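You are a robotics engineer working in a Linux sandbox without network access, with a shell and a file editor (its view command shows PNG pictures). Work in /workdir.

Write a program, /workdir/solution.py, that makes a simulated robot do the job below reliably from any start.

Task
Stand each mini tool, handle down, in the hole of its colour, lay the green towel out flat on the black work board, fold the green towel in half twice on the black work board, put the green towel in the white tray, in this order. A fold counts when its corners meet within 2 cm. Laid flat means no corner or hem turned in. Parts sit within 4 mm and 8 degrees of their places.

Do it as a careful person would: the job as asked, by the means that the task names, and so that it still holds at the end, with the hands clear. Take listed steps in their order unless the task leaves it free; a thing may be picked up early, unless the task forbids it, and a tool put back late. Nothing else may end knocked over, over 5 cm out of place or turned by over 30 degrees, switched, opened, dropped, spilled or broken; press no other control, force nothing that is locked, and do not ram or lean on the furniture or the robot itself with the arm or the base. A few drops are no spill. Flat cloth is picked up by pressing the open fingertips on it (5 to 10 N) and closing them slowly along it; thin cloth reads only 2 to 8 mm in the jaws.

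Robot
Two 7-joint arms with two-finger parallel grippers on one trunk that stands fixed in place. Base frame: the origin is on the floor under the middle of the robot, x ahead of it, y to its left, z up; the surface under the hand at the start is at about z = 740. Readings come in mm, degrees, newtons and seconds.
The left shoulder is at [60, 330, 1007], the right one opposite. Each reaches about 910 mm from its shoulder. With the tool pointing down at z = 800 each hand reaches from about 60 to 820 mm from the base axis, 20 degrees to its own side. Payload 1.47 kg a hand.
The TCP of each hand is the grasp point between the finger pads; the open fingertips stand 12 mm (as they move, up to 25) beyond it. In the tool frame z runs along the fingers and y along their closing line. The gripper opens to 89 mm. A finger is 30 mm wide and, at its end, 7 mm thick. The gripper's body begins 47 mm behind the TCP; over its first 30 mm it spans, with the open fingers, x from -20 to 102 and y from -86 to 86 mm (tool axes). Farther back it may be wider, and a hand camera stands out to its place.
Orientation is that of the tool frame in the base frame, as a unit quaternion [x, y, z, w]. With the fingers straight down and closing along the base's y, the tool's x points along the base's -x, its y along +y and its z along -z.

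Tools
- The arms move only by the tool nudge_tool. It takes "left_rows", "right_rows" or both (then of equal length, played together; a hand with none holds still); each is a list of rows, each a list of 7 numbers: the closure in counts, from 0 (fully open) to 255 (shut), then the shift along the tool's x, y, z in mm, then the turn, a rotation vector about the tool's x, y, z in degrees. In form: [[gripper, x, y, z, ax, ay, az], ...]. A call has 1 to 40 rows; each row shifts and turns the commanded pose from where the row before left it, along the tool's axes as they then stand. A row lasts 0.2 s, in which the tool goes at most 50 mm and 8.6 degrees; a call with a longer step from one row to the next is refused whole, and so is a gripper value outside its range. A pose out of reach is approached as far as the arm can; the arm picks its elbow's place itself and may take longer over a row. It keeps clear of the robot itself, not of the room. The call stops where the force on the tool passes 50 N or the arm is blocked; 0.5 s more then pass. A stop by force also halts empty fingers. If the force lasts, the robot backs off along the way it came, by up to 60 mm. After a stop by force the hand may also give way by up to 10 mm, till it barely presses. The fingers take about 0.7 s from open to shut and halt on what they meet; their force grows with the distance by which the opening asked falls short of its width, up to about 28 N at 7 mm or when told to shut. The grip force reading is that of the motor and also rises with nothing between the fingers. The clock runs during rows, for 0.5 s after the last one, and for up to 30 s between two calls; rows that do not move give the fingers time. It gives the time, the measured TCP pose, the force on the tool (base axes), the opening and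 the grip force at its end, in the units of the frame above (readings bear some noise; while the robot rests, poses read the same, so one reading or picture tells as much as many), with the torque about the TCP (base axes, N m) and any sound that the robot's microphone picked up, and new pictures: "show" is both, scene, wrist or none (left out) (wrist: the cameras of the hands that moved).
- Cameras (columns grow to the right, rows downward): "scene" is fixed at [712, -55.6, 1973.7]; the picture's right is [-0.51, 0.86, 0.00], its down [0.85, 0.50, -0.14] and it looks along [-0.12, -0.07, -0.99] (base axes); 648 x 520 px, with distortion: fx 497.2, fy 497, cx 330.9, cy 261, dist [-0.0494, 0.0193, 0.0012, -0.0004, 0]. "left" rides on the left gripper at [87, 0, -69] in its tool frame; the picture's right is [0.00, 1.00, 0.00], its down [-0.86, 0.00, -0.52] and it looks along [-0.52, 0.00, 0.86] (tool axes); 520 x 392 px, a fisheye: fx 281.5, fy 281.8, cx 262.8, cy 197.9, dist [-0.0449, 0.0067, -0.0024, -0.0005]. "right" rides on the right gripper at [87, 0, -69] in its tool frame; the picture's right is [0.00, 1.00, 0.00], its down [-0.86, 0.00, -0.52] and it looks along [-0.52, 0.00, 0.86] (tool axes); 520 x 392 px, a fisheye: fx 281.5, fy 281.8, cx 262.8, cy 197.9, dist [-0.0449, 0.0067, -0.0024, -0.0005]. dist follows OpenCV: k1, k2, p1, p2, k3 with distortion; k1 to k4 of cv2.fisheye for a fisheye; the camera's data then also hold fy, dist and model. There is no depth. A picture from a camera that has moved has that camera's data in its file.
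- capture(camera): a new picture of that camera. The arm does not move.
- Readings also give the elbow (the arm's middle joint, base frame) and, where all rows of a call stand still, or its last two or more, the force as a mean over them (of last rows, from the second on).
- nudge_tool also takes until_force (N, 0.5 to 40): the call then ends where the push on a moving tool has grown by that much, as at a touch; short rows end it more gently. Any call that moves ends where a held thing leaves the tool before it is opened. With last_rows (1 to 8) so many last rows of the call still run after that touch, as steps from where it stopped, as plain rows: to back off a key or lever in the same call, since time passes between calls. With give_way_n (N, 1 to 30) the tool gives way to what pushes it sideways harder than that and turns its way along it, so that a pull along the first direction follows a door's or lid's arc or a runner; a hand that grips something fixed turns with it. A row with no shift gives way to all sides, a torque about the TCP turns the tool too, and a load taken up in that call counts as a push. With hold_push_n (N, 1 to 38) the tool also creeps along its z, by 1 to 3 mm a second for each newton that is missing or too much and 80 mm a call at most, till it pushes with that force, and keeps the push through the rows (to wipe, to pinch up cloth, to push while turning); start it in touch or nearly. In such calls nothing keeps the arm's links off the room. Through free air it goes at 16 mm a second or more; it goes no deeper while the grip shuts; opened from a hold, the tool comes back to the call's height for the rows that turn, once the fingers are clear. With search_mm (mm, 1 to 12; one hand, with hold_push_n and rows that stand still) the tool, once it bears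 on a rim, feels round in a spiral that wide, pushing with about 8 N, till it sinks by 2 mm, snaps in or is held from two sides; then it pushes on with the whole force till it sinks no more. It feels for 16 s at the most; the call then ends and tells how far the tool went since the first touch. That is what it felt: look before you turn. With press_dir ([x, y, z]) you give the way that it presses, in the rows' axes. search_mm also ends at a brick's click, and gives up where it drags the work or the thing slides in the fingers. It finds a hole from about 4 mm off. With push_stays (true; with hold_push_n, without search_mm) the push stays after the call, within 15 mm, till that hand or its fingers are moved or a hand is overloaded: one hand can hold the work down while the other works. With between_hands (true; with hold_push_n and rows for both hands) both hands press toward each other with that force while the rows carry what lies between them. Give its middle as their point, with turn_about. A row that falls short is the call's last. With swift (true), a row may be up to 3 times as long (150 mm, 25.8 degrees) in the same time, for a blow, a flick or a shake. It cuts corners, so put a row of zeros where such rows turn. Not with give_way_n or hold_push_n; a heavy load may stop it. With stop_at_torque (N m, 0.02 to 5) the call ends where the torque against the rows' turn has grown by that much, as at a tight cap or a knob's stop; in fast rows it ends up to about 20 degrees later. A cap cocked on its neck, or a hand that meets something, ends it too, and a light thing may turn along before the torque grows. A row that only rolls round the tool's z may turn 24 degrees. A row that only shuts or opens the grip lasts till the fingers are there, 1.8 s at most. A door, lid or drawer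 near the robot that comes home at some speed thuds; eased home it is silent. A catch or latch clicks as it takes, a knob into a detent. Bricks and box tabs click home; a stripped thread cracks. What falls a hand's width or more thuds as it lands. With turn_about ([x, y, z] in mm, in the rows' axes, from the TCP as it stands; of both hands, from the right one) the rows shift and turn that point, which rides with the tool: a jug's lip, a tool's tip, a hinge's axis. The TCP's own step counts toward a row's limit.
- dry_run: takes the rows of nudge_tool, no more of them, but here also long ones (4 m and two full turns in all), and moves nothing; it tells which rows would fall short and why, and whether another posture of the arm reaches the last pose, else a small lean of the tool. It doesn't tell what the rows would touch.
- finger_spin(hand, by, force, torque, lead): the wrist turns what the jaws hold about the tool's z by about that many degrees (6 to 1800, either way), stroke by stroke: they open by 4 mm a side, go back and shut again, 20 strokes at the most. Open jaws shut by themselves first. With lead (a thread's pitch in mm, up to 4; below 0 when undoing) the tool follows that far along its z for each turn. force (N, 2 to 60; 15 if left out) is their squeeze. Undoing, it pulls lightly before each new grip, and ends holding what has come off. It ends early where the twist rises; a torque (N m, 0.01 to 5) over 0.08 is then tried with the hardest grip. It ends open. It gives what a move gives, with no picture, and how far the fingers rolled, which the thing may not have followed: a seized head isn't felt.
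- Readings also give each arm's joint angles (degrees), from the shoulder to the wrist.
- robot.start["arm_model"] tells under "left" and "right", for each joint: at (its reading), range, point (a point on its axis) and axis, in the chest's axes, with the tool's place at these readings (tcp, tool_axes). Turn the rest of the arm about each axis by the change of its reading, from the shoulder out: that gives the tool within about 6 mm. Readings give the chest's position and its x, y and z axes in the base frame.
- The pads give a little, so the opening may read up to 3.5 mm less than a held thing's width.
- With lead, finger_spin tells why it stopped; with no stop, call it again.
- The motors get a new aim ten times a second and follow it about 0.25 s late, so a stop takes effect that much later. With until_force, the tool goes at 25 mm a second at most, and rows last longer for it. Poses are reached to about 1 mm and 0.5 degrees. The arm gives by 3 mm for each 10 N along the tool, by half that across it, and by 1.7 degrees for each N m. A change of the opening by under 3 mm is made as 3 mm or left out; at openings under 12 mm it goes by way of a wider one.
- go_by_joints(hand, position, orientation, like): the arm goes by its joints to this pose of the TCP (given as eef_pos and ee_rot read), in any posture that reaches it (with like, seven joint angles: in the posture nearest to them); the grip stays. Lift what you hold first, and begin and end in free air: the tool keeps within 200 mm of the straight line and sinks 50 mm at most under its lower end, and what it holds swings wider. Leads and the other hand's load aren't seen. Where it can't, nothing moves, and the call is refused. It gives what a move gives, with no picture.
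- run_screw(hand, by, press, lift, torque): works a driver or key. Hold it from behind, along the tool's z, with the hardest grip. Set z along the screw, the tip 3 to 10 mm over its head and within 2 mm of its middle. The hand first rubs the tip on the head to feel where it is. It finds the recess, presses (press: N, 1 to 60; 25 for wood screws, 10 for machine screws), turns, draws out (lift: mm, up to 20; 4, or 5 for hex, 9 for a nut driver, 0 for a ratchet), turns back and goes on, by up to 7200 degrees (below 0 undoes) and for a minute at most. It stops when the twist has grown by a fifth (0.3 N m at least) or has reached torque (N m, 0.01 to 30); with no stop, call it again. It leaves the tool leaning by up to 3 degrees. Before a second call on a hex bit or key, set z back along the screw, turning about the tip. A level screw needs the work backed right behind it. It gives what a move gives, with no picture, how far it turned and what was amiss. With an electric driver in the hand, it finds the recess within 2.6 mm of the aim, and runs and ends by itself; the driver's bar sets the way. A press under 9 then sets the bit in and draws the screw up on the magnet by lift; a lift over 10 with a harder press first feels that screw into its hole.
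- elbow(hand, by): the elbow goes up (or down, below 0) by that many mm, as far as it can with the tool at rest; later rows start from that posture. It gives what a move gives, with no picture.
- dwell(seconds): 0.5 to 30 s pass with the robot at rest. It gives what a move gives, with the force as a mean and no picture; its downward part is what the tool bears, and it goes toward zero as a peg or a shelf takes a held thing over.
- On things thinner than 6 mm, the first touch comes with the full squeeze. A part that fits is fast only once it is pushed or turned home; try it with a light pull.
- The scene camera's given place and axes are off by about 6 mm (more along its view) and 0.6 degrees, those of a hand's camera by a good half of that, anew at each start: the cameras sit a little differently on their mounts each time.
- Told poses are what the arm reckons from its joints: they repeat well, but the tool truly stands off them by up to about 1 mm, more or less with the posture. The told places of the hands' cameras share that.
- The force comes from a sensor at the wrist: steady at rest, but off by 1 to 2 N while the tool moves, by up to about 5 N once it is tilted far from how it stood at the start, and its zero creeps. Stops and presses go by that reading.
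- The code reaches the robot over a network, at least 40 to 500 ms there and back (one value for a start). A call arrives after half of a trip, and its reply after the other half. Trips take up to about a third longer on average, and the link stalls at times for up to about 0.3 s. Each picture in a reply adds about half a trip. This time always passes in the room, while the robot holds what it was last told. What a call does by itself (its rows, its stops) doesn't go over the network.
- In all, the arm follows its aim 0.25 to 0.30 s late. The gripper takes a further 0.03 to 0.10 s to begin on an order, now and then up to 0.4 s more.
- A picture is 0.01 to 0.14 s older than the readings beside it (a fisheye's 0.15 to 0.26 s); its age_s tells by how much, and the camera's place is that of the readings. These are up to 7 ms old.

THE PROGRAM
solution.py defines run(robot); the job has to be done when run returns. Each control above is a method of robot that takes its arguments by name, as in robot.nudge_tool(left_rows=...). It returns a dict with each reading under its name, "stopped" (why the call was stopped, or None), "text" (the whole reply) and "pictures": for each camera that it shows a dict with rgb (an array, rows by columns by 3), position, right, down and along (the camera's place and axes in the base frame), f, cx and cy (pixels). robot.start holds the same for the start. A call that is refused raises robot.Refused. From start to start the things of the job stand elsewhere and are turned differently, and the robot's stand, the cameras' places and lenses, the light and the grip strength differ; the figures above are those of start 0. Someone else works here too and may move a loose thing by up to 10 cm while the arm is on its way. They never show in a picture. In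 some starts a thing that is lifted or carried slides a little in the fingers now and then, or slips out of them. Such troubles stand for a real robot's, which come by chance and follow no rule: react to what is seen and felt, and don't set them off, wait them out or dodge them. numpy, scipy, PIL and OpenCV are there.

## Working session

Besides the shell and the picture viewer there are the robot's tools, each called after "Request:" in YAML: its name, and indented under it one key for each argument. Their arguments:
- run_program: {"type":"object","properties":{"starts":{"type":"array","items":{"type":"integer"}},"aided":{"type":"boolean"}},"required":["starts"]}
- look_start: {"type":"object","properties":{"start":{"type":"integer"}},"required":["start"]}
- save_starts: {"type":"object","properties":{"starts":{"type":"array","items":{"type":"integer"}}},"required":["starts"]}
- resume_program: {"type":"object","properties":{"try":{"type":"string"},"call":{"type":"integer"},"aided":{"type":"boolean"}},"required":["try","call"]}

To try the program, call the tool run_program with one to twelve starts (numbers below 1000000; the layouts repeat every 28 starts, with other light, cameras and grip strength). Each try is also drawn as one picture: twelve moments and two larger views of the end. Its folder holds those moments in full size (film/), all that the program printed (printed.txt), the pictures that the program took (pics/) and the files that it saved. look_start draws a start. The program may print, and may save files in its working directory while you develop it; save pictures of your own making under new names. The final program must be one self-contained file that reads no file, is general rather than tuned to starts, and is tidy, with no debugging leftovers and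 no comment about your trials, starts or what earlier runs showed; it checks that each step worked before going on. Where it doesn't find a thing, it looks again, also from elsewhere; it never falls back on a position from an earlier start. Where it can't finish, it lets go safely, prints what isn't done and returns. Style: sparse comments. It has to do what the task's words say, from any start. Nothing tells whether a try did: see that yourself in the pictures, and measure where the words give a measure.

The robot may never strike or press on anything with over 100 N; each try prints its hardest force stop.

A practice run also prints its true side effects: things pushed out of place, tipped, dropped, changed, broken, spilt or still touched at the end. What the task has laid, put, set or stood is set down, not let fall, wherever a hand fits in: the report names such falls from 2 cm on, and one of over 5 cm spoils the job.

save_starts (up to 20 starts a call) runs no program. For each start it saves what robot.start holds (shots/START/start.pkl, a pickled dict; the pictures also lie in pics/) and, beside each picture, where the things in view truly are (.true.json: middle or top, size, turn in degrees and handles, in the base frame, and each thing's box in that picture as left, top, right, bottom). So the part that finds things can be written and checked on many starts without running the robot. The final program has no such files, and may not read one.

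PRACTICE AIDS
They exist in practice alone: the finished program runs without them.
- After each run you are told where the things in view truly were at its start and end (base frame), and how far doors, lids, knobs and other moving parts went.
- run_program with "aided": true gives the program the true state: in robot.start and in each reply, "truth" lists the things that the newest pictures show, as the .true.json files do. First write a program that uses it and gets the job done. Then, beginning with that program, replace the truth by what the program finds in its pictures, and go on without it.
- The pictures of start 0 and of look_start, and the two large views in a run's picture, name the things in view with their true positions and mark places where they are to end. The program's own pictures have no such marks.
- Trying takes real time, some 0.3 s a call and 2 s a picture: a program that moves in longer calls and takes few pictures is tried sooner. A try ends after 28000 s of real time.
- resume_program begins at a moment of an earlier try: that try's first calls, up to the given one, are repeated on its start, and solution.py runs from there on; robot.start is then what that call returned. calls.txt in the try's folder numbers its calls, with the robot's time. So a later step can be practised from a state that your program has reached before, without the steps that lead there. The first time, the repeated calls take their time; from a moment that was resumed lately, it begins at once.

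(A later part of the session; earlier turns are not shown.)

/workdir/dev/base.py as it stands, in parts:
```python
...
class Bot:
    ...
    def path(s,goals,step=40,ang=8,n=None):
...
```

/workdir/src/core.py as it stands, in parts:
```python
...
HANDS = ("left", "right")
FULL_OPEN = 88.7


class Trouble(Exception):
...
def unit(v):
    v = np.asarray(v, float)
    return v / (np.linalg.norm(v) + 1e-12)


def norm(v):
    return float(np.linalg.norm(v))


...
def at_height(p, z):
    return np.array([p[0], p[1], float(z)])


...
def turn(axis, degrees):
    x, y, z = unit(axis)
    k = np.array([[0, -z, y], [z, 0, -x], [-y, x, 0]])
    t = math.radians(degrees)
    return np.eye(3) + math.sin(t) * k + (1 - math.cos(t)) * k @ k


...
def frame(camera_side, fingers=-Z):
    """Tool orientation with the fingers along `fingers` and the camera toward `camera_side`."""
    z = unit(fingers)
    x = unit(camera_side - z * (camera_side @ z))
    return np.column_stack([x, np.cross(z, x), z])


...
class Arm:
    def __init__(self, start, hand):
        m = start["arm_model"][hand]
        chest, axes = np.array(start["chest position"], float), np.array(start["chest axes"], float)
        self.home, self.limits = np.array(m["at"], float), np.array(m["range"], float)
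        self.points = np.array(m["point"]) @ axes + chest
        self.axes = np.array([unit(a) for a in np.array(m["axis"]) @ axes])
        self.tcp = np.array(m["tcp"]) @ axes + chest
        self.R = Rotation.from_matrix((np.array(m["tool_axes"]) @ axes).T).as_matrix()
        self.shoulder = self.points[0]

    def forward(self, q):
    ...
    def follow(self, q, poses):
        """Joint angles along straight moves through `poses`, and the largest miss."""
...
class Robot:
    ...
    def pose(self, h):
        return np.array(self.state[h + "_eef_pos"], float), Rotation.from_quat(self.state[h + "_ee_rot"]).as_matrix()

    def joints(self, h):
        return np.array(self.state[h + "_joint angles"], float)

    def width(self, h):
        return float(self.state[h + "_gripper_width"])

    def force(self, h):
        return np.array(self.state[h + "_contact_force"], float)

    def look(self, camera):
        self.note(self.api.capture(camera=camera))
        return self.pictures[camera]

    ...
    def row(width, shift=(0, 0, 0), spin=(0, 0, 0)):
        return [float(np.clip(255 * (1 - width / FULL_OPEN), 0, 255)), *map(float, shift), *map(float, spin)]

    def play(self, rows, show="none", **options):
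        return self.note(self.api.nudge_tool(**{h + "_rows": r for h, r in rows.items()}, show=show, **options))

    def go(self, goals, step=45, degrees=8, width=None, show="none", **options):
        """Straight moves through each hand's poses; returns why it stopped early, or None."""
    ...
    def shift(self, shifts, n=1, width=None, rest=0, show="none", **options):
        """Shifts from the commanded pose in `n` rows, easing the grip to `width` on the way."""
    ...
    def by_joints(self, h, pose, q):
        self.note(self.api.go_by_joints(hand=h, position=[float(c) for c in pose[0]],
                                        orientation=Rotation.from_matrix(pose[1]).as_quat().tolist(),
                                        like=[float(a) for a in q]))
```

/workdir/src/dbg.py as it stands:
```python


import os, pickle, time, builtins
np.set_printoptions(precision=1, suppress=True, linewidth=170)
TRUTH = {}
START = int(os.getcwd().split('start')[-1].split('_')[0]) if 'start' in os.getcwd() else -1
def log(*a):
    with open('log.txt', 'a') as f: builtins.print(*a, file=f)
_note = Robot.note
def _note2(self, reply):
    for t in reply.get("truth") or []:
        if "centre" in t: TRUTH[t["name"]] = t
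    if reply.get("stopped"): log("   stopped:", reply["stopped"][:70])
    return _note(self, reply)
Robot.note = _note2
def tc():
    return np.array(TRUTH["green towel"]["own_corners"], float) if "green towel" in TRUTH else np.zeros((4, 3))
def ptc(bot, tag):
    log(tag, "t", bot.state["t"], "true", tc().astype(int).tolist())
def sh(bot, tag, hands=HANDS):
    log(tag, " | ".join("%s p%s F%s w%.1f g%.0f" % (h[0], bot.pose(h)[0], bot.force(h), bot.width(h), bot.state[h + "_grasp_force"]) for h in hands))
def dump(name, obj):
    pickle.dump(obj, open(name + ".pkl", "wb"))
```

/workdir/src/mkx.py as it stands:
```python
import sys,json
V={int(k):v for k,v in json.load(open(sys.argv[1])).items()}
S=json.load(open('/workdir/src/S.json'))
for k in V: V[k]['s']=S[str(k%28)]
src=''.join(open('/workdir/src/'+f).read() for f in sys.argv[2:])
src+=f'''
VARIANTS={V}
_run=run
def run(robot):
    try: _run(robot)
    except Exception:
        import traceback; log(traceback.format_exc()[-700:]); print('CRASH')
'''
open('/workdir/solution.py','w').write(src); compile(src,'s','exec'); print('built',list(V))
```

View /workdir/tmp/s.png

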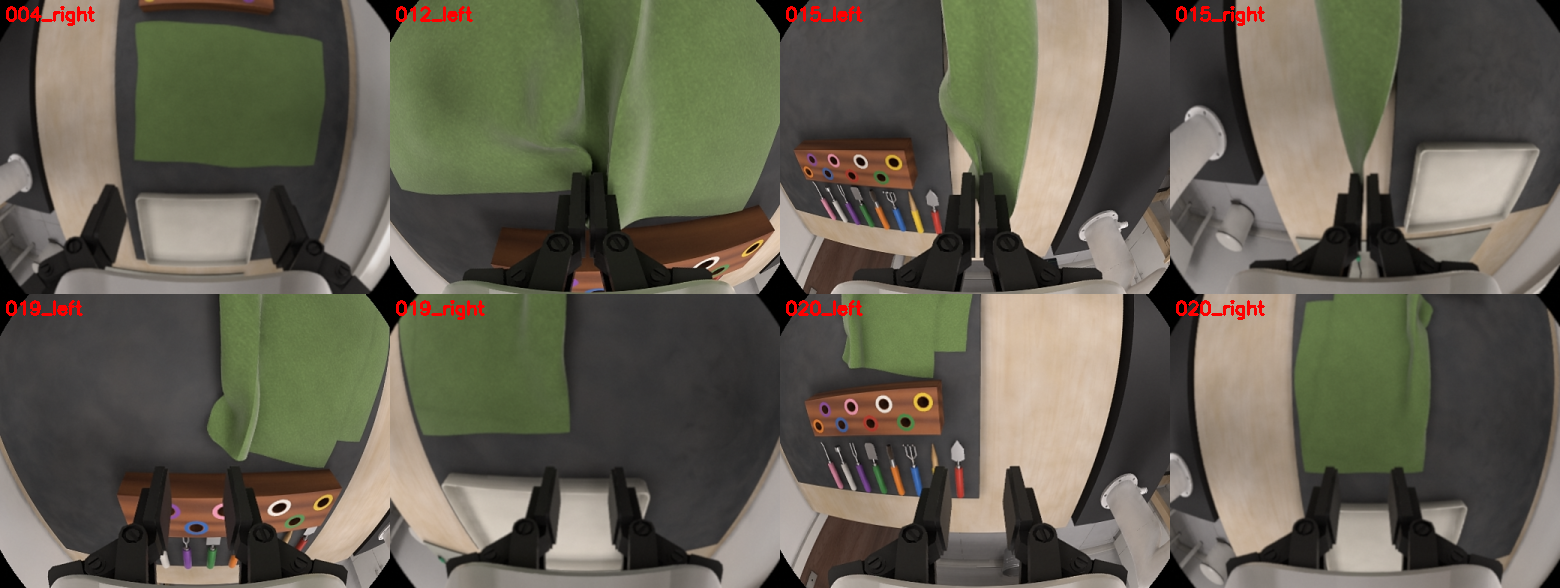

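View /workdir/runs/013_start39/film.png

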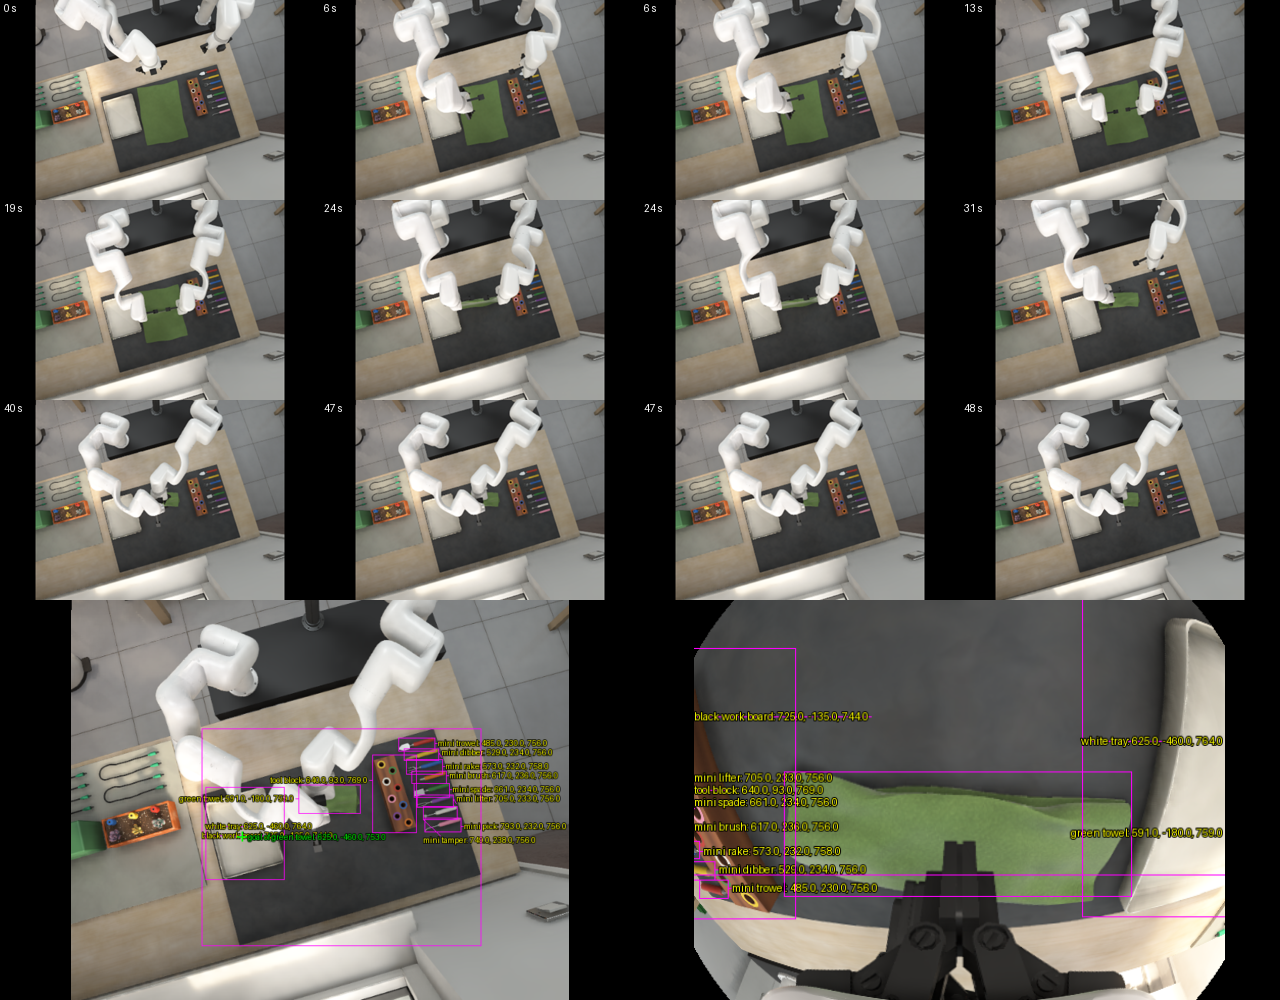

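```bash
cd /workdir/src; cat >> dbg.py <<'EOF'
_go = Robot.go
def _go2(self, goals, *a, **k):
    r = _go(self, goals, *a, **k)
    for h in goals:
        e = norm(self.pose(h)[0] - goals[h][-1][0])
        if e > 5 and not k.get('until_force'): log('   SHORT', h, round(e), self.joints(h), self.state['text'][:400].replace('\n', ' / '))
    return r
Robot.go = _go2
EOF
cat > xr.py <<'EOF'

def run(robot):
    bot = Robot(robot)
    log(bot.joints('left'), bot.joints('right'), bot.pose('left')[0], bot.pose('right')[0], bot.state['left_elbow'], bot.state['right_elbow'])
    log(bot.arms['left'].limits.tolist())
    s = 0; span = 256; ends = {}
    for h, sg in zip(HANDS, (1, -1)):
        p = np.array([652, -145 + s + sg * span / 2, 750.]); R0 = frame(-sg * Y)
        ends[h] = [(p + Z * 225 - X * 256, R0)]
    r = bot.go(ends, step=22)
    log(r, bot.state['text'])
EOF
echo '{"39":{}}' > v0.json; python3 mkx.py v0.json core.py dbg.py xr.py
```

```text
built [39]
```

Request:
resume_program:
  try: "013_start39"
  call: 10

```text
start 39: the program ran to its end; ended at 25 s after 1 calls; force stops 0; side effects: none; picture: runs/014_start39/film.png
truly, at the start (base frame, mm): mini trowel middle [485.0, 230.0, 756.0], turned 179.0 degrees; mini dibber middle [529.0, 234.0, 756.0], turned 179.0 degrees; mini rake middle [573.0, 232.0, 758.0], turned 179.0 degrees; mini brush middle [617.0, 236.0, 756.0], turned 178.0 degrees; mini spade middle [661.0, 234.0, 756.0], turned 179.0 degrees; mini lifter middle [705.0, 233.0, 756.0], turned 179.0 degrees; mini tamper middle [749.0, 238.0, 756.0], turned 179.0 degrees; mini pick middle [793.0, 232.0, 756.0], turned 180.0 degrees; green towel middle [680.0, -180.0, 750.0], its own corners [[477.0, -7.0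, 750.0], [453.0, -306.0, 752.0], [874.0, -345.0, 750.0], [898.0, -46.0, 750.0]], 100% lying open; black work board top [725.0, -135.0, 749.0], turned -90.0 degrees; tray top [625.0, -460.0, 753.0], turned -90.0 degrees; tool block middle [640.0, 93.0, 769.0], turned 0.0 degrees; black work board middle [725.0, -135.0, 744.0], turned -90.0 degrees
truly, at the end (base frame, mm): mini trowel middle [485.0, 230.0, 756.0], turned 179.0 degrees; mini dibber middle [529.0, 234.0, 756.0], turned 179.0 degrees; mini rake middle [573.0, 232.0, 758.0], turned 179.0 degrees; mini brush middle [617.0, 236.0, 756.0], turned 178.0 degrees; mini spade middle [661.0, 234.0, 756.0], turned 179.0 degrees; mini lifter middle [705.0, 233.0, 756.0], turned 179.0 degrees; mini tamper middle [749.0, 238.0, 756.0], turned 179.0 degrees; mini pick middle [793.0, 232.0, 756.0], turned 180.0 degrees; green towel middle [641.0, -193.0, 761.0], its own corners [[607.0, -43.0, 750.0], [615.0, -334.0, 750.0], [658.0, -335.0, 750.0], [658.0, -41.0, 750.0]], 22% lying open; black work board top [725.0, -135.0, 749.0], turned -90.0 degrees; tray top [625.0, -460.0, 753.0], turned -90.0 degrees; tool block middle [640.0, 93.0, 769.0], turned 0.0 degrees; black work board middle [725.0, -135.0, 744.0], turned -90.0 degrees; white tray middle [625.0, -460.0, 764.0], turned -90.0 degrees
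```

```bash
cd /workdir; cut -c1-1500 runs/014_start39/log.txt
```

```text
[ 30.8  61.    2.   21.4   3.5  94.7 -63.1] [  2.8  18.2  -0.6  91.3  -0.1  70.7 -82.6] [645.9 -51.9 983.2] [ 624.7 -307.8  980.8] [301.1, 184.0, 1103.0] [201.1, -324.2, 1269.0]
[[-175.0, 175.0], [-116.0, 118.0], [-175.0, 175.0], [-3.0, 181.0], [-175.0, 175.0], [-95.0, 178.0], [-175.0, 175.0]]
   SHORT left 230 [ 32.3  73.9   2.3  -3.5   2.4 107.1 -61.3] t: 24.7 / left_eef_pos: [623.5, -49.6, 983.3] / left_ee_rot: [-0.675, 0.736, -0.031, -0.034] / left_contact_force: [0.4, 0.1, 0.2] / left_moment: [-0.02, 0.06, 0.0] / left_gripper_width: 3.2 / left_grasp_force: 0.1 / left_joint angles: [32.3, 73.9, 2.3, -3.5, 2.4, 107.1, -61.3] / left_elbow: [308.8, 170.0, 1038.0] / left hand out of reach, approached as far as the arm can: row 2 (row 2: joint 4 at its end (1 is at 
   SHORT right 193 [  3.3  10.7  -0.2 101.7  -0.3  67.7 -81.9] t: 24.7 / left_eef_pos: [623.5, -49.6, 983.3] / left_ee_rot: [-0.675, 0.736, -0.031, -0.034] / left_contact_force: [0.4, 0.1, 0.2] / left_moment: [-0.02, 0.06, 0.0] / left_gripper_width: 3.2 / left_grasp_force: 0.1 / left_joint angles: [32.3, 73.9, 2.3, -3.5, 2.4, 107.1, -61.3] / left_elbow: [308.8, 170.0, 1038.0] / left hand out of reach, approached as far as the arm can: row 2 (row 2: joint 4 at its end (1 is at 
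None t: 24.7
left_eef_pos: [623.5, -49.6, 983.3]
left_ee_rot: [-0.675, 0.736, -0.031, -0.034]
left_contact_force: [0.4, 0.1, 0.2]
left_moment: [-0.02, 0.06, 0.0]
left_gripper_width: 3.2
left_grasp_force: 0.1
left_joint angles: [32.3, 73.9, 2.3, -3.5, 2.4, 107.1, -61.3]
left_elbow: [308.8, 170.0, 1038.0]
left hand out of reach, approached as far as the arm can: row 2 (row 2: joint 4 at its end (1 is at the shoulder); short by 17.0 mm and 0.0 degrees)
right_eef_pos: [586.8, -302.3, 979.3]
right_ee_rot: [0.736, 0.677, -0.003, 0.001]
right_contact_force: [0.2, 0.1, 0.0]
right_moment: [-0.02, 0.04, 0.0]
right_gripper_width: 3.2
right_grasp_force: 0.1
right_joint angles: [3.3, 10.7, -0.2, 101.7, -0.3, 67.7, -81.9]
right_elbow: [165.9, -324.0, 1285.1]
left joints allow a turn about the tool's z of: [110.0, -230.0]
right joints allow a turn about the tool's z of: [260.0, -90.0]
chest position: [0.1, -0.0, 1007.0]
chest axes: [[1.0, 0.0, 0.0], [0.0, 1.0, 0.0], [0.0, 0.0, 1.0]]
```

```bash
cd /workdir; python3 - <<'EOF'
import json,pickle,numpy as np
t=json.load(open('shots/0/pics/000_scene.true.json')) if False else None
import glob
f=sorted(glob.glob('shots/1/**/*scene*.true.json',recursive=True))[0]
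t=json.load(open(f))
L=t if isinstance(t,list) else [v for v in t.values() if isinstance(v,list)][0]
for x in L:
    if any(k in x['name'] for k in ('trowel','rake','block','hole','place','pick')): print(json.dumps(x)[:420])
print([x['name'] for x in L])
import sys; sys.path.insert(0,'src')
from core import *
np.set_printoptions(precision=1,suppress=True,linewidth=170)
S=pickle.load(open('shots/1/start.pkl','rb'))
A=Arm(S,'left')
for q4 in (10,20,25,30,40,50,60,70):
    p,R,P,ax=A.forward([0,30,0,q4,0,80,0]); print(q4, round(norm(P[5]-P[1]),1), end='; ')
print(P, ax, p)
EOF
```

```text
{"name": "mini trowel", "centre": [485.0, 230.0, 756.0], "size": [14.0, 24.0, 140.0], "yaw": 179.0, "tilt": 90, "foot_top_z": [749.0, 764.0], "box": [475, 280, 534, 303]}
{"name": "mini rake", "centre": [573.0, 232.0, 758.0], "size": [17.0, 24.0, 136.0], "yaw": 179.0, "tilt": 90, "foot_top_z": [749.0, 766.0], "box": [467, 313, 526, 340]}
{"name": "mini pick", "centre": [793.0, 232.0, 756.0], "size": [14.0, 14.0, 136.0], "yaw": 180.0, "tilt": 90, "foot_top_z": [749.0, 763.0], "box": [441, 415, 504, 439]}
{"name": "tool block", "centre": [640.0, 93.0, 769.0], "size": [268.0, 76.0, 40.0], "yaw": 0.0, "tilt": 0, "foot_top_z": [749.0, 789.0], "box": [395, 273, 463, 401]}
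['mini trowel', 'mini dibber', 'mini rake', 'mini brush', 'mini spade', 'mini lifter', 'mini tamper', 'mini pick', 'green towel', 'black work board', 'tray', 'tool block', 'white tray', 'black work board']
10 644.6; 20 648.5; 25 648.6; 30 647.5; 40 641.5; 50 630.8; 60 615.3; 70 595.1; [[  59.9  330.  1006.8]
 [  59.9  330.  1006.8]
 [ 206.3  330.1 1260.5]
 [ 251.8  330.  1234.2]
 [ 602.5  330.1 1251.1]
 [ 602.5  330.1 1251.1]
 [ 678.6  330.1 1154. ]] [[ 0.   0.  -1. ]
 [-0.   1.   0. ]
 [-0.5 -0.  -0.9]
 [-0.   1.   0. ]
 [-1.  -0.   0.2]
 [-0.   1.  -0. ]
 [ 0.   0.   1. ]] [ 678.5  330.1 1004.2]
```

```bash
cd /workdir/src; python3 - <<'EOF'
s=open('core.py').read()
s=s.replace('''        self.home, self.limits = np.array(m["at"], float), np.array(m["range"], float)
''','''        self.home, self.limits = np.array(m["at"], float), np.array(m["range"], float) + [5, -5]
        self.limits[3, 0] = ELBOW_BEND
''')
s=s.replace('FULL_OPEN = 88.7\n','FULL_OPEN = 88.7\nELBOW_BEND = 44  # a straighter elbow can tip over to its other side\n')
open('core.py','w').write(s)
EOF
cat > x4.py <<'EOF'

BOARD = 749.
HOLES = dict(dibber=(-112, -16), spade=(-80, 16), tamper=(-48, -16), trowel=(-16, 16), pick=(16, -16), rake=(48, 16), lifter=(80, -16), brush=(112, 16))
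def posture(bot, h, pose, seed=None):
    A = bot.arms[h]; best = None
    for q7 in (-120, 0, 120):
        tr, e = A.follow(np.array([0, 10, 0, 90, 0, 80, q7], float) if seed is None else np.array(seed, float), [pose])
        q = tr[-1]; c = e * 100 + abs(q[6]) + abs(q[2]) + abs(q[4])
        if best is None or c < best[0]: best = (c, q)
    tr, e = A.follow(bot.joints(h), [pose])
    if e < 2 and abs(tr[-1] - best[1]).max() < 25: bot.go({h: [pose]})
    else: bot.by_joints(h, pose, best[1])
def eye_pose(target, height, side, lean=16):
    R = frame(side, turn(np.cross(-Z, side), lean) @ -Z)
    return at_height(target, target[2] + height) - R @ [87, 0, -69], R

def run(robot):
    bot = Robot(robot); V = VARIANTS[START]; log(V); s = V['s']; t0 = time.time(); h = 'left'; A = bot.arms[h]
    B = np.array([640, 93 + s, 789.])
    posture(bot, h, eye_pose(B + Y * 40, 300, -Y)); bot.look(h)
    posture(bot, 'right', eye_pose(B - Y * 260 - X * 60, 260, -Y, 0)); bot.look('right')
    bot.go({h: [eye_pose(B - X * 40, 230, -X)]}, show='wrist')
    bot.go({h: [eye_pose(B + Y * 30, 230, unit(Y - X * .3))]}, show='wrist')
    bot.go({h: [eye_pose(B - X * 40, 230, -X), eye_pose(B + Y * 30, 200, -Y)]}, show='both')
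    blk = TRUTH['tool block']; B = at_height(blk['centre'], 789); Rb = turn(Z, blk['yaw'])
    for name, off in zip(V['order'], V['off']):
        T = TRUTH['mini ' + name]; c = np.array(T['centre'], float); a = -Y; g = V['g']
        E = at_height(c - a * T['size'][2] / 2, BOARD + 7); G = E + a * g
        for lean in range(0, 40, 2):
            R = turn(Y, -lean) @ turn(X, V['pitch']) @ frame(a)
            low = 22 * math.sin(math.radians(lean)) + 15 * math.sin(math.radians(V['pitch']))
            p = G - R[:, 2] * (25 - (7 - low) / R[2, 2] * -1)
            if A.follow(bot.joints(h), [(p + Z * 70, R), (p - Z * 3, R)])[1] < 1: break
        bot.go({h: [(p + Z * 70, R)]}, width={h: 30}, show='wrist')
        T2 = TRUTH['mini ' + name]
        if norm(np.array(T2['centre']) - c) > 2: log('MOVED', name, c, T2)
        bot.go({h: [(p + Z * 5, R)]}, step=25)
        dn = R.T @ -Z
        r = bot.play({h: [bot.row(30, dn * 1.2)] * 8 + [bot.row(30, -dn * V['back']), bot.row(14), bot.row(0), bot.row(0)]}, until_force=2, last_rows=4); bot.asked[h] = 0
        p1, R1 = bot.pose(h); log(name, 'lean', lean, 'dz %.1f' % (p1 - p)[2], 'w', bot.width(h), bot.state[h + '_grasp_force'], 'F', bot.force(h), 'q', bot.joints(h))
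        zh = (BOARD + 7 - p1[2]) / R1[2, 2]
        al = R1.T @ a; al[1] = 0; El = np.array([0, 0, zh]) - al * ((p1 + R1[:, 2] * zh - E) @ a)
        H = B + Rb @ [*HOLES[name], 0] + [*off, 0]
        hd = turn(Z, V['head']) @ -Y
        L = np.column_stack([al, Y, np.cross(al, Y)]); S = frame(Z, hd) @ L.T
        at = lambda z, back=0: (H + Z * z - hd * back - S @ El, S)
        st = bot.go({h: [(p1 + Z * 30, R1), (p1 + Z * 110, R1), at(45, 120), at(25, 30), at(7)]}, step=35, show='wrist')
        bot.look('right')
        log('   pre zh %.1f' % zh, 'w', bot.width(h), 'F', bot.force(h), 'q', bot.joints(h), 'true', TRUTH['mini ' + name]['centre'], TRUTH['mini ' + name]['tilt'])
        depth = lambda: 789 - (bot.pose(h)[0] + bot.pose(h)[1] @ El)[2]
        bot.shift({h: -Z * 48}, 20, until_force=4); log('   depth %.1f' % depth(), bot.force(h), bot.state[h + '_moment'])
        if depth() < 10:
            r = bot.play({h: [bot.row(0)] * 3}, hold_push_n=V['push'], search_mm=6, press_dir=list(S.T @ -Z))
            log('   search depth %.1f' % depth(), bot.force(h), (bot.pose(h)[0] + bot.pose(h)[1] @ El - H)[:2] + off, [l for l in r['text'].split('\n') if ':' not in l[:28]][:3], 't', r['t'])
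        bot.shift({h: Z * 1}, 2, width=26, rest=2)
        p2 = bot.pose(h)[0]
        bot.go({h: [(p2 - hd * 45 + Z * 5, S), (p2 - hd * 100 + Z * 50, S)]}, step=25, show='wrist')
        T = TRUTH['mini ' + name]; log('   END', np.array(T['centre']) - (H - [*off, 0]), 'tilt', T['tilt'], T['foot_top_z'], 't', bot.state['t'], 'real', int(time.time() - t0))
    bot.go({h: [eye_pose(B + Y * 60, 260, -Y)]}, show='both')
EOF
python3 - <<'EOF'
import json
o=['pick','tamper','dibber','lifter','rake','trowel']
V={40:dict(g=62,pitch=4,back=1,head=0,push=6,order=o,off=[[0,0],[1,0],[2,0],[3,0],[4,0],[0,0]]),
   42:dict(g=66,pitch=0,back=2,head=15,push=6,order=o,off=[[0,0],[0,1],[0,2],[0,3],[0,-2],[0,-4]]),
   33:dict(g=62,pitch=4,back=0.3,head=10,push=4,order=['pick','tamper','dibber','brush','spade','trowel'],off=[[0,0],[0,0],[0,0],[-2,2],[3,3],[0,0]])}
json.dump(V,open('v.json','w'))
EOF
python3 mkx.py v.json core.py dbg.py x4.py
```

```text
built [40, 42, 33]
```

Request:
run_program:
  starts: [40,42,33]
  aided: true

```text
start 40: the program ran to its end; ended at 156 s after 60 calls; force stops 0; side effects: none; picture: runs/015_start40/film.png
truly, at the start (base frame, mm): mini trowel middle [485.0, 130.0, 756.0], turned 179.0 degrees; mini dibber middle [529.0, 134.0, 756.0], turned 179.0 degrees; mini rake middle [573.0, 132.0, 758.0], turned 179.0 degrees; mini brush middle [617.0, 136.0, 756.0], turned 178.0 degrees; mini spade middle [661.0, 134.0, 756.0], turned 179.0 degrees; mini lifter middle [705.0, 133.0, 756.0], turned 179.0 degrees; mini tamper middle [749.0, 138.0, 756.0], turned 179.0 degrees; mini pick middle [793.0, 132.0, 756.0], turned 180.0 degrees; green towel middle [725.0, -255.0, 750.0], its own corners [[531.0, -73.0, 750.0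], [492.0, -370.0, 752.0], [911.0, -429.0, 750.0], [949.0, -132.0, 750.0]], 100% lying open; black work board top [725.0, -235.0, 749.0], turned -90.0 degrees; tray top [625.0, -560.0, 753.0], turned -90.0 degrees; tool block middle [640.0, -7.0, 769.0], turned 0.0 degrees; black work board middle [725.0, -235.0, 744.0], turned -90.0 degrees
truly, at the end (base frame, mm): mini trowel middle [624.0, 8.0, 827.0], turned -92.0 degrees; mini dibber middle [529.0, -24.0, 823.0], turned -90.0 degrees; mini rake middle [689.0, 10.0, 825.0], turned -91.0 degrees; mini brush middle [617.0, 136.0, 756.0], turned 178.0 degrees; mini spade middle [661.0, 134.0, 756.0], turned 179.0 degrees; mini lifter middle [721.0, -23.0, 824.0], turned -91.0 degrees; mini tamper middle [592.0, -23.0, 819.0], turned -88.0 degrees; mini pick middle [657.0, -23.0, 825.0], turned -106.0 degrees; green towel middle [725.0, -255.0, 750.0], its own corners [[531.0, -73.0, 750.0], [492.0, -370.0, 752.0], [911.0, -429.0, 750.0], [949.0, -132.0, 750.0]], 100% lying open; black work board top [725.0, -235.0, 749.0], turned -90.0 degrees; tray top [625.0, -560.0, 753.0], turned -90.0 degrees; tool block middle [640.0, -7.0, 769.0], turned 0.0 degrees; black work board middle [725.0, -235.0, 744.0], turned -90.0 degrees; light switch rocker middle [1033.0, 200.0, 1143.0], turned to 7.0 degrees (shut -7.0, open 7.0); white tray middle [625.0, -560.0, 764.0], turned -90.0 degrees
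truly, parts that move: light switch rocker turns from -7 (shut) to 7 (open) degrees: 7 at the start, 7 to 7 on the way, 7 at the end

start 42: the program ran to its end; ended at 154 s after 58 calls; force stops 0; side effects: none; picture: runs/015_start42/film.png
truly, at the start (base frame, mm): mini trowel middle [485.0, 130.0, 756.0], turned 179.0 degrees; mini dibber middle [529.0, 134.0, 756.0], turned 179.0 degrees; mini rake middle [573.0, 132.0, 758.0], turned 179.0 degrees; mini brush middle [617.0, 136.0, 756.0], turned 178.0 degrees; mini spade middle [661.0, 134.0, 756.0], turned 179.0 degrees; mini lifter middle [705.0, 133.0, 756.0], turned 179.0 degrees; mini tamper middle [749.0, 138.0, 756.0], turned 179.0 degrees; mini pick middle [793.0, 132.0, 756.0], turned 180.0 degrees; green towel middle [643.0, -218.0, 750.0], its own corners [[398.0, -120.0, 741.0], [470.0, -411.0, 752.0], [880.0, -309.0, 750.0], [804.0, -22.0, 750.0]], 100% lying open; black work board top [725.0, -235.0, 749.0], turned -90.0 degrees; tray top [625.0, -560.0, 753.0], turned -90.0 degrees; white tray middle [625.0, -560.0, 764.0], turned -90.0 degrees; black work board middle [725.0, -235.0, 744.0], turned -90.0 degrees
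truly, at the end (base frame, mm): mini trowel middle [623.0, 10.0, 828.0], turned -76.0 degrees; mini dibber middle [526.0, -20.0, 823.0], turned -73.0 degrees; mini rake middle [687.0, 11.0, 826.0], turned -76.0 degrees; mini brush middle [617.0, 136.0, 756.0], turned 178.0 degrees; mini spade middle [661.0, 134.0, 756.0], turned 179.0 degrees; mini lifter middle [718.0, -24.0, 825.0], turned -75.0 degrees; mini tamper middle [591.0, -21.0, 820.0], turned -75.0 degrees; mini pick middle [655.0, -22.0, 826.0], turned -88.0 degrees; green towel middle [643.0, -218.0, 750.0], its own corners [[398.0, -120.0, 741.0], [470.0, -411.0, 752.0], [880.0, -309.0, 750.0], [805.0, -23.0, 750.0]], 100% lying open; black work board top [725.0, -235.0, 749.0], turned -90.0 degrees; tray top [625.0, -560.0, 753.0], turned -90.0 degrees; tool block middle [639.0, -7.0, 770.0], turned -1.0 degrees; black work board middle [725.0, -235.0, 744.0], turned -90.0 degrees; white tray middle [625.0, -560.0, 764.0], turned -90.0 degrees

start 33: the program ran to its end; ended at 173 s after 58 calls; force stops 0; side effects: none; picture: runs/015_start33/film.png
truly, at the start (base frame, mm): mini trowel middle [485.0, 330.0, 756.0], turned 179.0 degrees; mini dibber middle [529.0, 334.0, 756.0], turned 179.0 degrees; mini rake middle [573.0, 332.0, 758.0], turned 179.0 degrees; mini brush middle [617.0, 336.0, 756.0], turned 178.0 degrees; mini spade middle [661.0, 334.0, 756.0], turned 179.0 degrees; mini lifter middle [705.0, 333.0, 756.0], turned 179.0 degrees; mini tamper middle [749.0, 338.0, 756.0], turned 179.0 degrees; mini pick middle [793.0, 332.0, 756.0], turned 180.0 degrees; green towel middle [641.0, -12.0, 750.0], its own corners [[419.0, 132.0, 741.0], [433.0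, -167.0, 751.0], [855.0, -149.0, 750.0], [839.0, 150.0, 750.0]], 100% lying open; black work board top [725.0, -35.0, 749.0], turned -90.0 degrees; tray top [625.0, -360.0, 753.0], turned -90.0 degrees
truly, at the end (base frame, mm): mini trowel middle [624.0, 209.0, 827.0], turned -80.0 degrees; mini dibber middle [528.0, 177.0, 823.0], turned -79.0 degrees; mini rake middle [573.0, 332.0, 758.0], turned 179.0 degrees; mini brush middle [751.0, 210.0, 821.0], turned -81.0 degrees; mini spade middle [559.0, 209.0, 823.0], turned -81.0 degrees; mini lifter middle [705.0, 333.0, 756.0], turned 179.0 degrees; mini tamper middle [593.0, 177.0, 819.0], turned -80.0 degrees; mini pick middle [657.0, 178.0, 825.0], turned -87.0 degrees; green towel middle [641.0, -12.0, 750.0], its own corners [[419.0, 132.0, 741.0], [433.0, -167.0, 751.0], [855.0, -149.0, 750.0], [839.0, 150.0, 750.0]], 100% lying open; black work board top [725.0, -35.0, 749.0], turned -90.0 degrees; tray top [625.0, -360.0, 753.0], turned -90.0 degrees; tool block middle [640.0, 193.0, 769.0], turned 0.0 degrees; black work board middle [725.0, -35.0, 744.0], turned -90.0 degrees; light switch rocker middle [1033.0, 400.0, 1143.0], turned to 7.0 degrees (shut -7.0, open 7.0); white tray middle [625.0, -360.0, 764.0], turned -90.0 degrees
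truly, parts that move: light switch rocker turns from -7 (shut) to 7 (open) degrees: 7 at the start, 7 to 7 on the way, 7 at the end
```

```bash
cd /workdir; for d in runs/015_*; do echo == $d; tail -n +2 $d/log.txt | sed -E 's/ +/ /g' | cut -c1-260; done
```

```text
== runs/015_start33
 SHORT left 20 [ -5.6 77.1 102.6 38.3 -90.2 123.8 -175.4] t: 18.4 / left_eef_pos: [661.9, 180.4, 928.0] / left_ee_rot: [0.256, 0.957, 0.034, -0.135] / left_contact_force: [0.3, -0.1, -0.9] / left_moment: [0.03, 0.07, 0.0] / left_gripper_width: 88.8 / left_gras
pick lean 8 dz -0.4 w 14.8 25.7 F [0.3 0. 0.7] q [ -27.8 94. 99.6 52.6 -106. 89.5 -65.7]
 pre zh 21.7 w 14.8 F [-2. -3.9 0.8] q [-66.9 104.6 82.4 101.6 -17.3 43.7 -91.9] true [657.0, 178.0, 864.0] 0
 stopped: stopped in row 19 (left hand): the force on the tool changed by as muc
 depth 31.6 [-2.2 -4.1 1.7] [0.17, -0.02, 0.46]
 END [ 1. 1. 36.] tilt 0 [757.0, 893.0] t 46.4 real 92
tamper lean 0 dz 0.4 w 14.4 26.2 F [0.3 0.2 0.2] q [-21.6 66.3 44.3 58.8 -47.1 70.7 -70.5]
 pre zh 19.4 w 14.4 F [-1.9 -3.6 0.8] q [ -76.3 94.7 75.4 118.3 -3.2 36.3 -102.9] true [592.0, 178.0, 859.0] 0
 stopped: stopped in row 19 (left hand): the force on the tool changed by as muc
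 depth 32.2 [-1.8 -3.9 1.6] [0.2, -0.01, 0.42]
 END [ 1. 0. 30.] tilt 0 [757.0, 882.0] t 69.7 real 134
dibber lean 0 dz 0.4 w 14.4 25.5 F [0.1 0.3 0.2] q [-54.1 32.6 55.8 125.7 -46.5 44.9 -56.6]
 pre zh 19.5 w 14.4 F [-2.1 -3.8 1.1] q [ -85.3 89.1 72.6 132.1 2.3 32.7 -108.8] true [528.0, 177.0, 862.0] 0
 stopped: stopped in row 18 (left hand): the force on the tool changed by as muc
 depth 31.7 [-2.2 -3.6 1.6] [0.22, 0.0, 0.44]
 END [ 0. 0. 34.] tilt 0 [757.0, 889.0] t 92.6 real 170
brush lean 0 dz 0.3 w 14.4 26.1 F [0.2 0.2 0.4] q [-37.4 41.6 43.8 104.6 -42.4 51.4 -62. ]
 pre zh 19.4 w 14.4 F [-2.5 -3. 1.2] q [ -47.1 90. 71.9 70. 12. 57.8 -107.3] true [750.0, 211.0, 859.0] 0
 stopped: stopped in row 7 (left hand): the force on the tool changed by as much
 depth 2.4 [-0.7 -4.2 2.1] [0.18, -0.13, 0.5]
 stopped: stopped in row 3 (left hand): it sank and bears again, or is held from
 search depth 30.9 [-2.5 -3.6 2.3] [-1. 0.9] ["left joints allow a turn about the tool's z of: [80.0, -300.0]", 'the left tool went since the first touch: [2.2, -0.5, -28.2]', 'stopped in row 3 (left hand): it sank and bears again, or is held from two sides; t
 END [-1. 1. 32.] tilt 0 [757.0, 885.0] t 118.6 real 209
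spade lean 0 dz 0.3 w 14.4 25.2 F [-0.2 0.3 0.3] q [-28.2 45.5 36.1 93.1 -37.1 53.6 -67.4]
 pre zh 19.4 w 14.4 F [-2.6 -3.7 1.2] q [ -77.7 74.5 68.7 121.7 25.9 43.6 -123.8] true [563.0, 212.0, 863.0] 0
 stopped: stopped in row 6 (left hand): the force on the tool changed by as much
 depth 0.3 [-2.3 -3.8 1.7] [0.2, -0.03, 0.48]
 stopped: stopped in row 3 (left hand): it sank and bears again, or is held from
 search depth 32.0 [-2.2 -3.5 1.9] [-1.2 -0.6] ["left joints allow a turn about the tool's z of: [90.0, -320.0]", 'the left tool went since the first touch: [-2.9, -2.2, -32.1]', 'stopped in row 3 (left hand): it sank and bears again, or is held from two sides
 END [-1. 0. 35.] tilt 0 [757.0, 890.0] t 146.9 real 248
trowel lean 0 dz 0.2 w 14.4 25.8 F [-0.2 0. 0.4] q [-53.1 20.6 51.9 136.4 -36.3 35.8 -62.6]
 pre zh 19.3 w 14.4 F [-2.5 -3.2 1.1] q [ -62.4 67.5 60.3 106.5 39.4 52.4 -129.5] true [623.0, 209.0, 865.0] 0
 stopped: stopped in row 18 (left hand): the force on the tool changed by as muc
 depth 31.2 [-2.5 -3.5 2. ] [0.24, -0.02, 0.48]
 END [ 0. 0. 38.] tilt 0 [757.0, 897.0] t 169.8 real 277
== runs/015_start40
 SHORT left 54 [ 17.2 58.9 14.1 29.6 2.1 99.2 -116.8] t: 13.5 / left_eef_pos: [652.9, 36.8, 958.0] / left_ee_rot: [-0.32, 0.938, -0.047, -0.127] / left_contact_force: [0.0, -0.1, 0.5] / left_moment: [0.03, -0.02, 0.01] / left_gripper_width: 88.8 / left_grasp_f
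 SHORT left 81 [ 17.7 60.8 14.1 25.9 1.7 101.2 -117.9] t: 14.4 / left_eef_pos: [652.4, 36.9, 957.6] / left_ee_rot: [-0.31, 0.941, -0.045, -0.129] / left_contact_force: [0.2, -0.2, 0.2] / left_moment: [0.03, 0.02, 0.0] / left_gripper_width: 88.8 / left_grasp_fo
 SHORT left 77 [ 18.1 61.8 13.8 24.4 1.8 102. -118.5] t: 15.2 / left_eef_pos: [651.4, 36.1, 955.2] / left_ee_rot: [-0.304, 0.943, -0.044, -0.129] / left_contact_force: [0.3, -0.3, 0.3] / left_moment: [0.05, 0.03, -0.02] / left_gripper_width: 88.8 / left_grasp_
pick lean 16 dz -1.9 w 14.3 25.3 F [ 0.3 -0.5 0. ] q [ 18.8 61.6 -3.5 58. -7.5 46.9 -67.4]
 pre zh 23.1 w 14.3 F [ 0.9 -1.5 2.5] q [ -22. 65.5 47. 86.1 59.2 54.1 -132.9] true [655.0, -27.0, 861.0] 0
 stopped: stopped in row 6 (left hand): the force on the tool changed by as much
 depth 0.2 [ 1. -1. 2.5] [0.42, 0.01, -0.12]
 stopped: stopped in row 3 (left hand): it sank and bears again, or is held from
 search depth 29.6 [ 1.5 -1.3 3.9] [1.6 1.2] ["left joints allow a turn about the tool's z of: [80.0, -310.0]", 'the left tool went since the first touch: [0.7, 0.9, -28.7]', 'stopped in row 3 (left hand): it sank and bears again, or is held from two sides; th
 END [ 1. 0. 36.] tilt 0 [757.0, 893.0] t 37.3 real 84
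tamper lean 4 dz -0.9 w 14.8 25.5 F [ 0.2 -0.4 1.2] q [ 16.9 62.5 0.7 53. -6.6 62. -69.8]
 pre zh 19.7 w 14.8 F [ 0.9 -1.5 2.1] q [ -24.2 55.6 44.4 102. 71. 54.7 -143.3] true [591.0, -25.0, 856.0] 0
 stopped: stopped in row 13 (left hand): the force on the tool changed by as muc
 depth 20.2 [ 2.2 -0.4 1.9] [0.46, -0.03, -0.18]
 END [-1. 1. 30.] tilt 0 [757.0, 882.0] t 58.9 real 129
dibber lean 0 dz -0.5 w 14.3 26.1 F [ 0.5 0.2 -0.4] q [ 9.2 25.8 14.8 117.7 -15.6 40. -55.1]
 pre zh 18.5 w 14.3 F [ 1.3 -1.4 2.2] q [ -15.6 41.7 31.5 115.5 87. 64.2 -153.2] true [529.0, -25.0, 860.0] 0
 stopped: stopped in row 6 (left hand): the force on the tool changed by as much
 depth 2.1 [ 0.5 -1.2 2.2] [0.47, 0.04, -0.13]
 stopped: stopped in row 3 (left hand): it sank and bears again, or is held from
 search depth 30.3 [ 0.7 -1.6 3.6] [1.7 0.4] ["left joints allow a turn about the tool's z of: [20.0, -330.0]", 'the left tool went since the first touch: [-0.3, 1.6, -28.8]', 'stopped in row 3 (left hand): it sank and bears again, or is held from two sides; t
 END [ 1. 0. 34.] tilt 1 [757.0, 889.0] t 81.6 real 168
lifter lean 0 dz -0.8 w 14.3 26.4 F [ 0.5 0. -0.5] q [ 20.6 55. -4.6 66.1 0.1 60.5 -72. ]
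 pre zh 18.2 w 14.3 F [ 0.8 -1.2 2.3] q [ -9.2 72.5 35.7 61.4 61.1 64.2 -124.2] true [722.0, -24.0, 862.0] 0
 stopped: stopped in row 6 (left hand): the force on the tool changed by as much
 depth 1.3 [ 0.8 -1.3 2.7] [0.42, 0.04, -0.17]
 stopped: stopped in row 3 (left hand): it sank and bears again, or is held from
 search depth 30.7 [ 1.2 -1.5 3.1] [1.3 2.2] ["left joints allow a turn about the tool's z of: [50.0, -300.0]", 'the left tool went since the first touch: [-0.8, 1.2, -29.2]', 'stopped in row 3 (left hand): it sank and bears again, or is held from two sides; t
 END [ 1. 0. 35.] tilt 1 [757.0, 891.0] t 106.2 real 204
rake lean 0 dz -0.5 w 14.3 27.6 F [ 0.4 -0.3 -0.1] q [ 19.9 31.1 2.2 107.8 -7.2 43.1 -62.6]
 pre zh 18.6 w 14.3 F [ 1.3 -1.9 2.3] q [ -12.3 63.4 29.5 75. 69.1 67.8 -131.4] true [692.0, 10.0, 864.0] 0
 stopped: stopped in row 6 (left hand): the force on the tool changed by as much
 depth -1.4 [ 1.2 -2. 2.8] [0.34, 0.01, -0.16]
 stopped: stopped in row 3 (left hand): it sank and bears again, or is held from
 search depth 30.5 [ 0.6 -1.3 3.7] [1.2 1.7] ["left joints allow a turn about the tool's z of: [40.0, -310.0]", 'the left tool went since the first touch: [-2.8, 0.2, -31.9]', 'stopped in row 3 (left hand): it sank and bears again, or is held from two sides; t
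 END [ 1. 1. 36.] tilt 0 [757.0, 893.0] t 132.4 real 242
trowel lean 0 dz -0.1 w 14.3 26.3 F [0.3 0. 0. ] q [ 17.6 19.3 7.9 127.3 -10.8 35.7 -56.1]
 pre zh 18.9 w 14.3 F [ 1.4 -1.5 2.3] q [ -9.3 50.2 21. 95. 81.3 71.2 -142.3] true [623.0, 6.0, 864.0] 0
 stopped: stopped in row 18 (left hand): the force on the tool changed by as muc
 depth 30.5 [ 2.3 -1.1 2.9] [0.38, -0.03, -0.13]
 END [ 0. -1. 38.] tilt 0 [757.0, 897.0] t 152.8 real 274
== runs/015_start42
 SHORT left 53 [ 17.3 60.6 15.1 26.5 1.1 100.9 -116.6] t: 13.5 / left_eef_pos: [652.7, 36.9, 956.6] / left_ee_rot: [-0.318, 0.938, -0.045, -0.131] / left_contact_force: [0.0, 0.4, -0.1] / left_moment: [-0.06, 0.0, 0.01] / left_gripper_width: 88.8 / left_grasp_
 SHORT left 81 [ 17.5 60.8 15.2 26.2 0.9 101.3 -117.5] t: 14.3 / left_eef_pos: [651.5, 36.7, 957.3] / left_ee_rot: [-0.31, 0.941, -0.045, -0.13] / left_contact_force: [0.2, 0.4, -0.1] / left_moment: [-0.06, 0.03, 0.01] / left_gripper_width: 88.8 / left_grasp_f
 SHORT left 78 [ 17.6 60.8 15.2 26.2 0.7 101.4 -118.3] t: 15.2 / left_eef_pos: [650.5, 36.3, 956.0] / left_ee_rot: [-0.302, 0.943, -0.043, -0.131] / left_contact_force: [0.3, 0.2, -0.1] / left_moment: [-0.03, 0.06, -0.01] / left_gripper_width: 88.8 / left_gras
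pick lean 14 dz 1.6 w 14.0 27.8 F [ 0.3 0.4 -0.3] q [ 16.7 62.5 -1.4 55.8 -3.5 48.4 -71.7]
 pre zh 24.9 w 14.0 F [0.5 1.1 0.1] q [ -28.5 63.2 53.4 100.2 83.2 41.9 -154.3] true [653.0, -25.0, 865.0] 0
 stopped: stopped in row 19 (left hand): the force on the tool changed by as muc
 depth 31.4 [0.9 1. 1.3] [0.01, 0.0, -0.14]
 END [-0.4 0.5 37. ] tilt 0 [758.0, 894.0] t 36.5 real 79
tamper lean 2 dz 2.0 w 14.4 28.4 F [-0.1 0. -0.2] q [ 15.3 64.4 1.7 49.1 -2.4 64.7 -73.2]
 pre zh 20.8 w 14.4 F [ 0.6 1.4 -0.2] q [ -25. 49.9 44.2 113.8 99.2 52.5 -164.2] true [589.0, -23.0, 858.0] 0
 stopped: stopped in row 19 (left hand): the force on the tool changed by as muc
 depth 32.4 [0.8 1. 0.8] [0.01, 0.01, -0.14]
 END [-0.5 1.3 31. ] tilt 0 [757.0, 883.0] t 56.8 real 125
dibber lean 0 dz 2.3 w 14.4 26.7 F [-0.1 -0.5 -0.2] q [ 7.6 25. 15.4 119.4 -10.5 37.2 -60.2]
 pre zh 20.3 w 14.4 F [0.8 1.4 0. ] q [ -9.1 34.6 24.7 127.6 111.8 69.4 -166.9] true [525.0, -20.0, 862.0] 0
 stopped: stopped in row 19 (left hand): the force on the tool changed by as muc
 depth 32.0 [0.1 1. 0.9] [-0.04, 0.01, -0.08]
 END [-0.5 2.1 34. ] tilt 0 [757.0, 889.0] t 76.7 real 166
lifter lean 0 dz 2.2 w 14.4 26.6 F [ 0.3 0.2 -0.3] q [ 21.8 53.7 -7.5 68.6 6.8 58. -76.1]
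 pre zh 20.2 w 14.4 F [ 0.7 1. -0.4] q [ -9.9 60.6 31.6 82.9 90.5 55.5 -144.8] true [717.0, -25.0, 863.0] 0
 stopped: stopped in row 19 (left hand): the force on the tool changed by as muc
 depth 31.2 [0.7 1.1 1.4] [0.0, 0.02, -0.16]
 END [-0.4 3.8 36. ] tilt 0 [758.0, 892.0] t 97.0 real 199
rake lean 0 dz 2.1 w 14.4 26.0 F [-0.5 0. 0. ] q [ 21.7 30.1 -1. 109.7 1. 40. -69.7]
 pre zh 20.1 w 14.4 F [ 0.8 0.6 -0.4] q [ -8.2 53. 22.7 93. 97.4 63.8 -148.7] true [686.0, 3.0, 863.0] 0
 stopped: stopped in row 5 (left hand): the force on the tool changed by as much
 depth -0.3 [0.9 0.8 1.1] [-0.02, -0.01, -0.12]
 stopped: stopped in row 3 (left hand): it sank and bears again, or is held from
 search depth 31.6 [0.1 0.8 1.1] [1. 2.5] ["left joints allow a turn about the tool's z of: [20.0, -320.0]", 'the left tool went since the first touch: [2.5, 5.2, -31.8]', 'stopped in row 3 (left hand): it sank and bears again, or is held from two sides; the c
 END [ 0.5 4.7 37. ] tilt 0 [758.0, 894.0] t 122.0 real 242
trowel lean 0 dz 2.2 w 14.4 26.6 F [ 0.1 -0.2 -0.4] q [ 20.3 18.3 4.5 128.8 -2.3 33.1 -63.6]
 pre zh 20.2 w 14.4 F [0.6 1.3 0. ] q [ -0.2 41.9 11.5 109.4 107.7 72.4 -155. ] true [622.0, 3.0, 866.0] 0
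 stopped: stopped in row 5 (left hand): the force on the tool changed by as much
 depth -0.5 [0.8 0.9 1.1] [0.01, 0.0, -0.11]
 stopped: stopped in row 3 (left hand): it sank and bears again, or is held from
 search depth 32.0 [0.7 1.2 1.2] [1.3 2. ] ["left joints allow a turn about the tool's z of: [20.0, -330.0]", 'the left tool went since the first touch: [3.1, 6.3, -31.9]', 'stopped in row 3 (left hand): it sank and bears again, or is held from two sides; the 
 END [ 0.4 3.5 39. ] tilt 0 [757.0, 898.0] t 151.3 real 292
```

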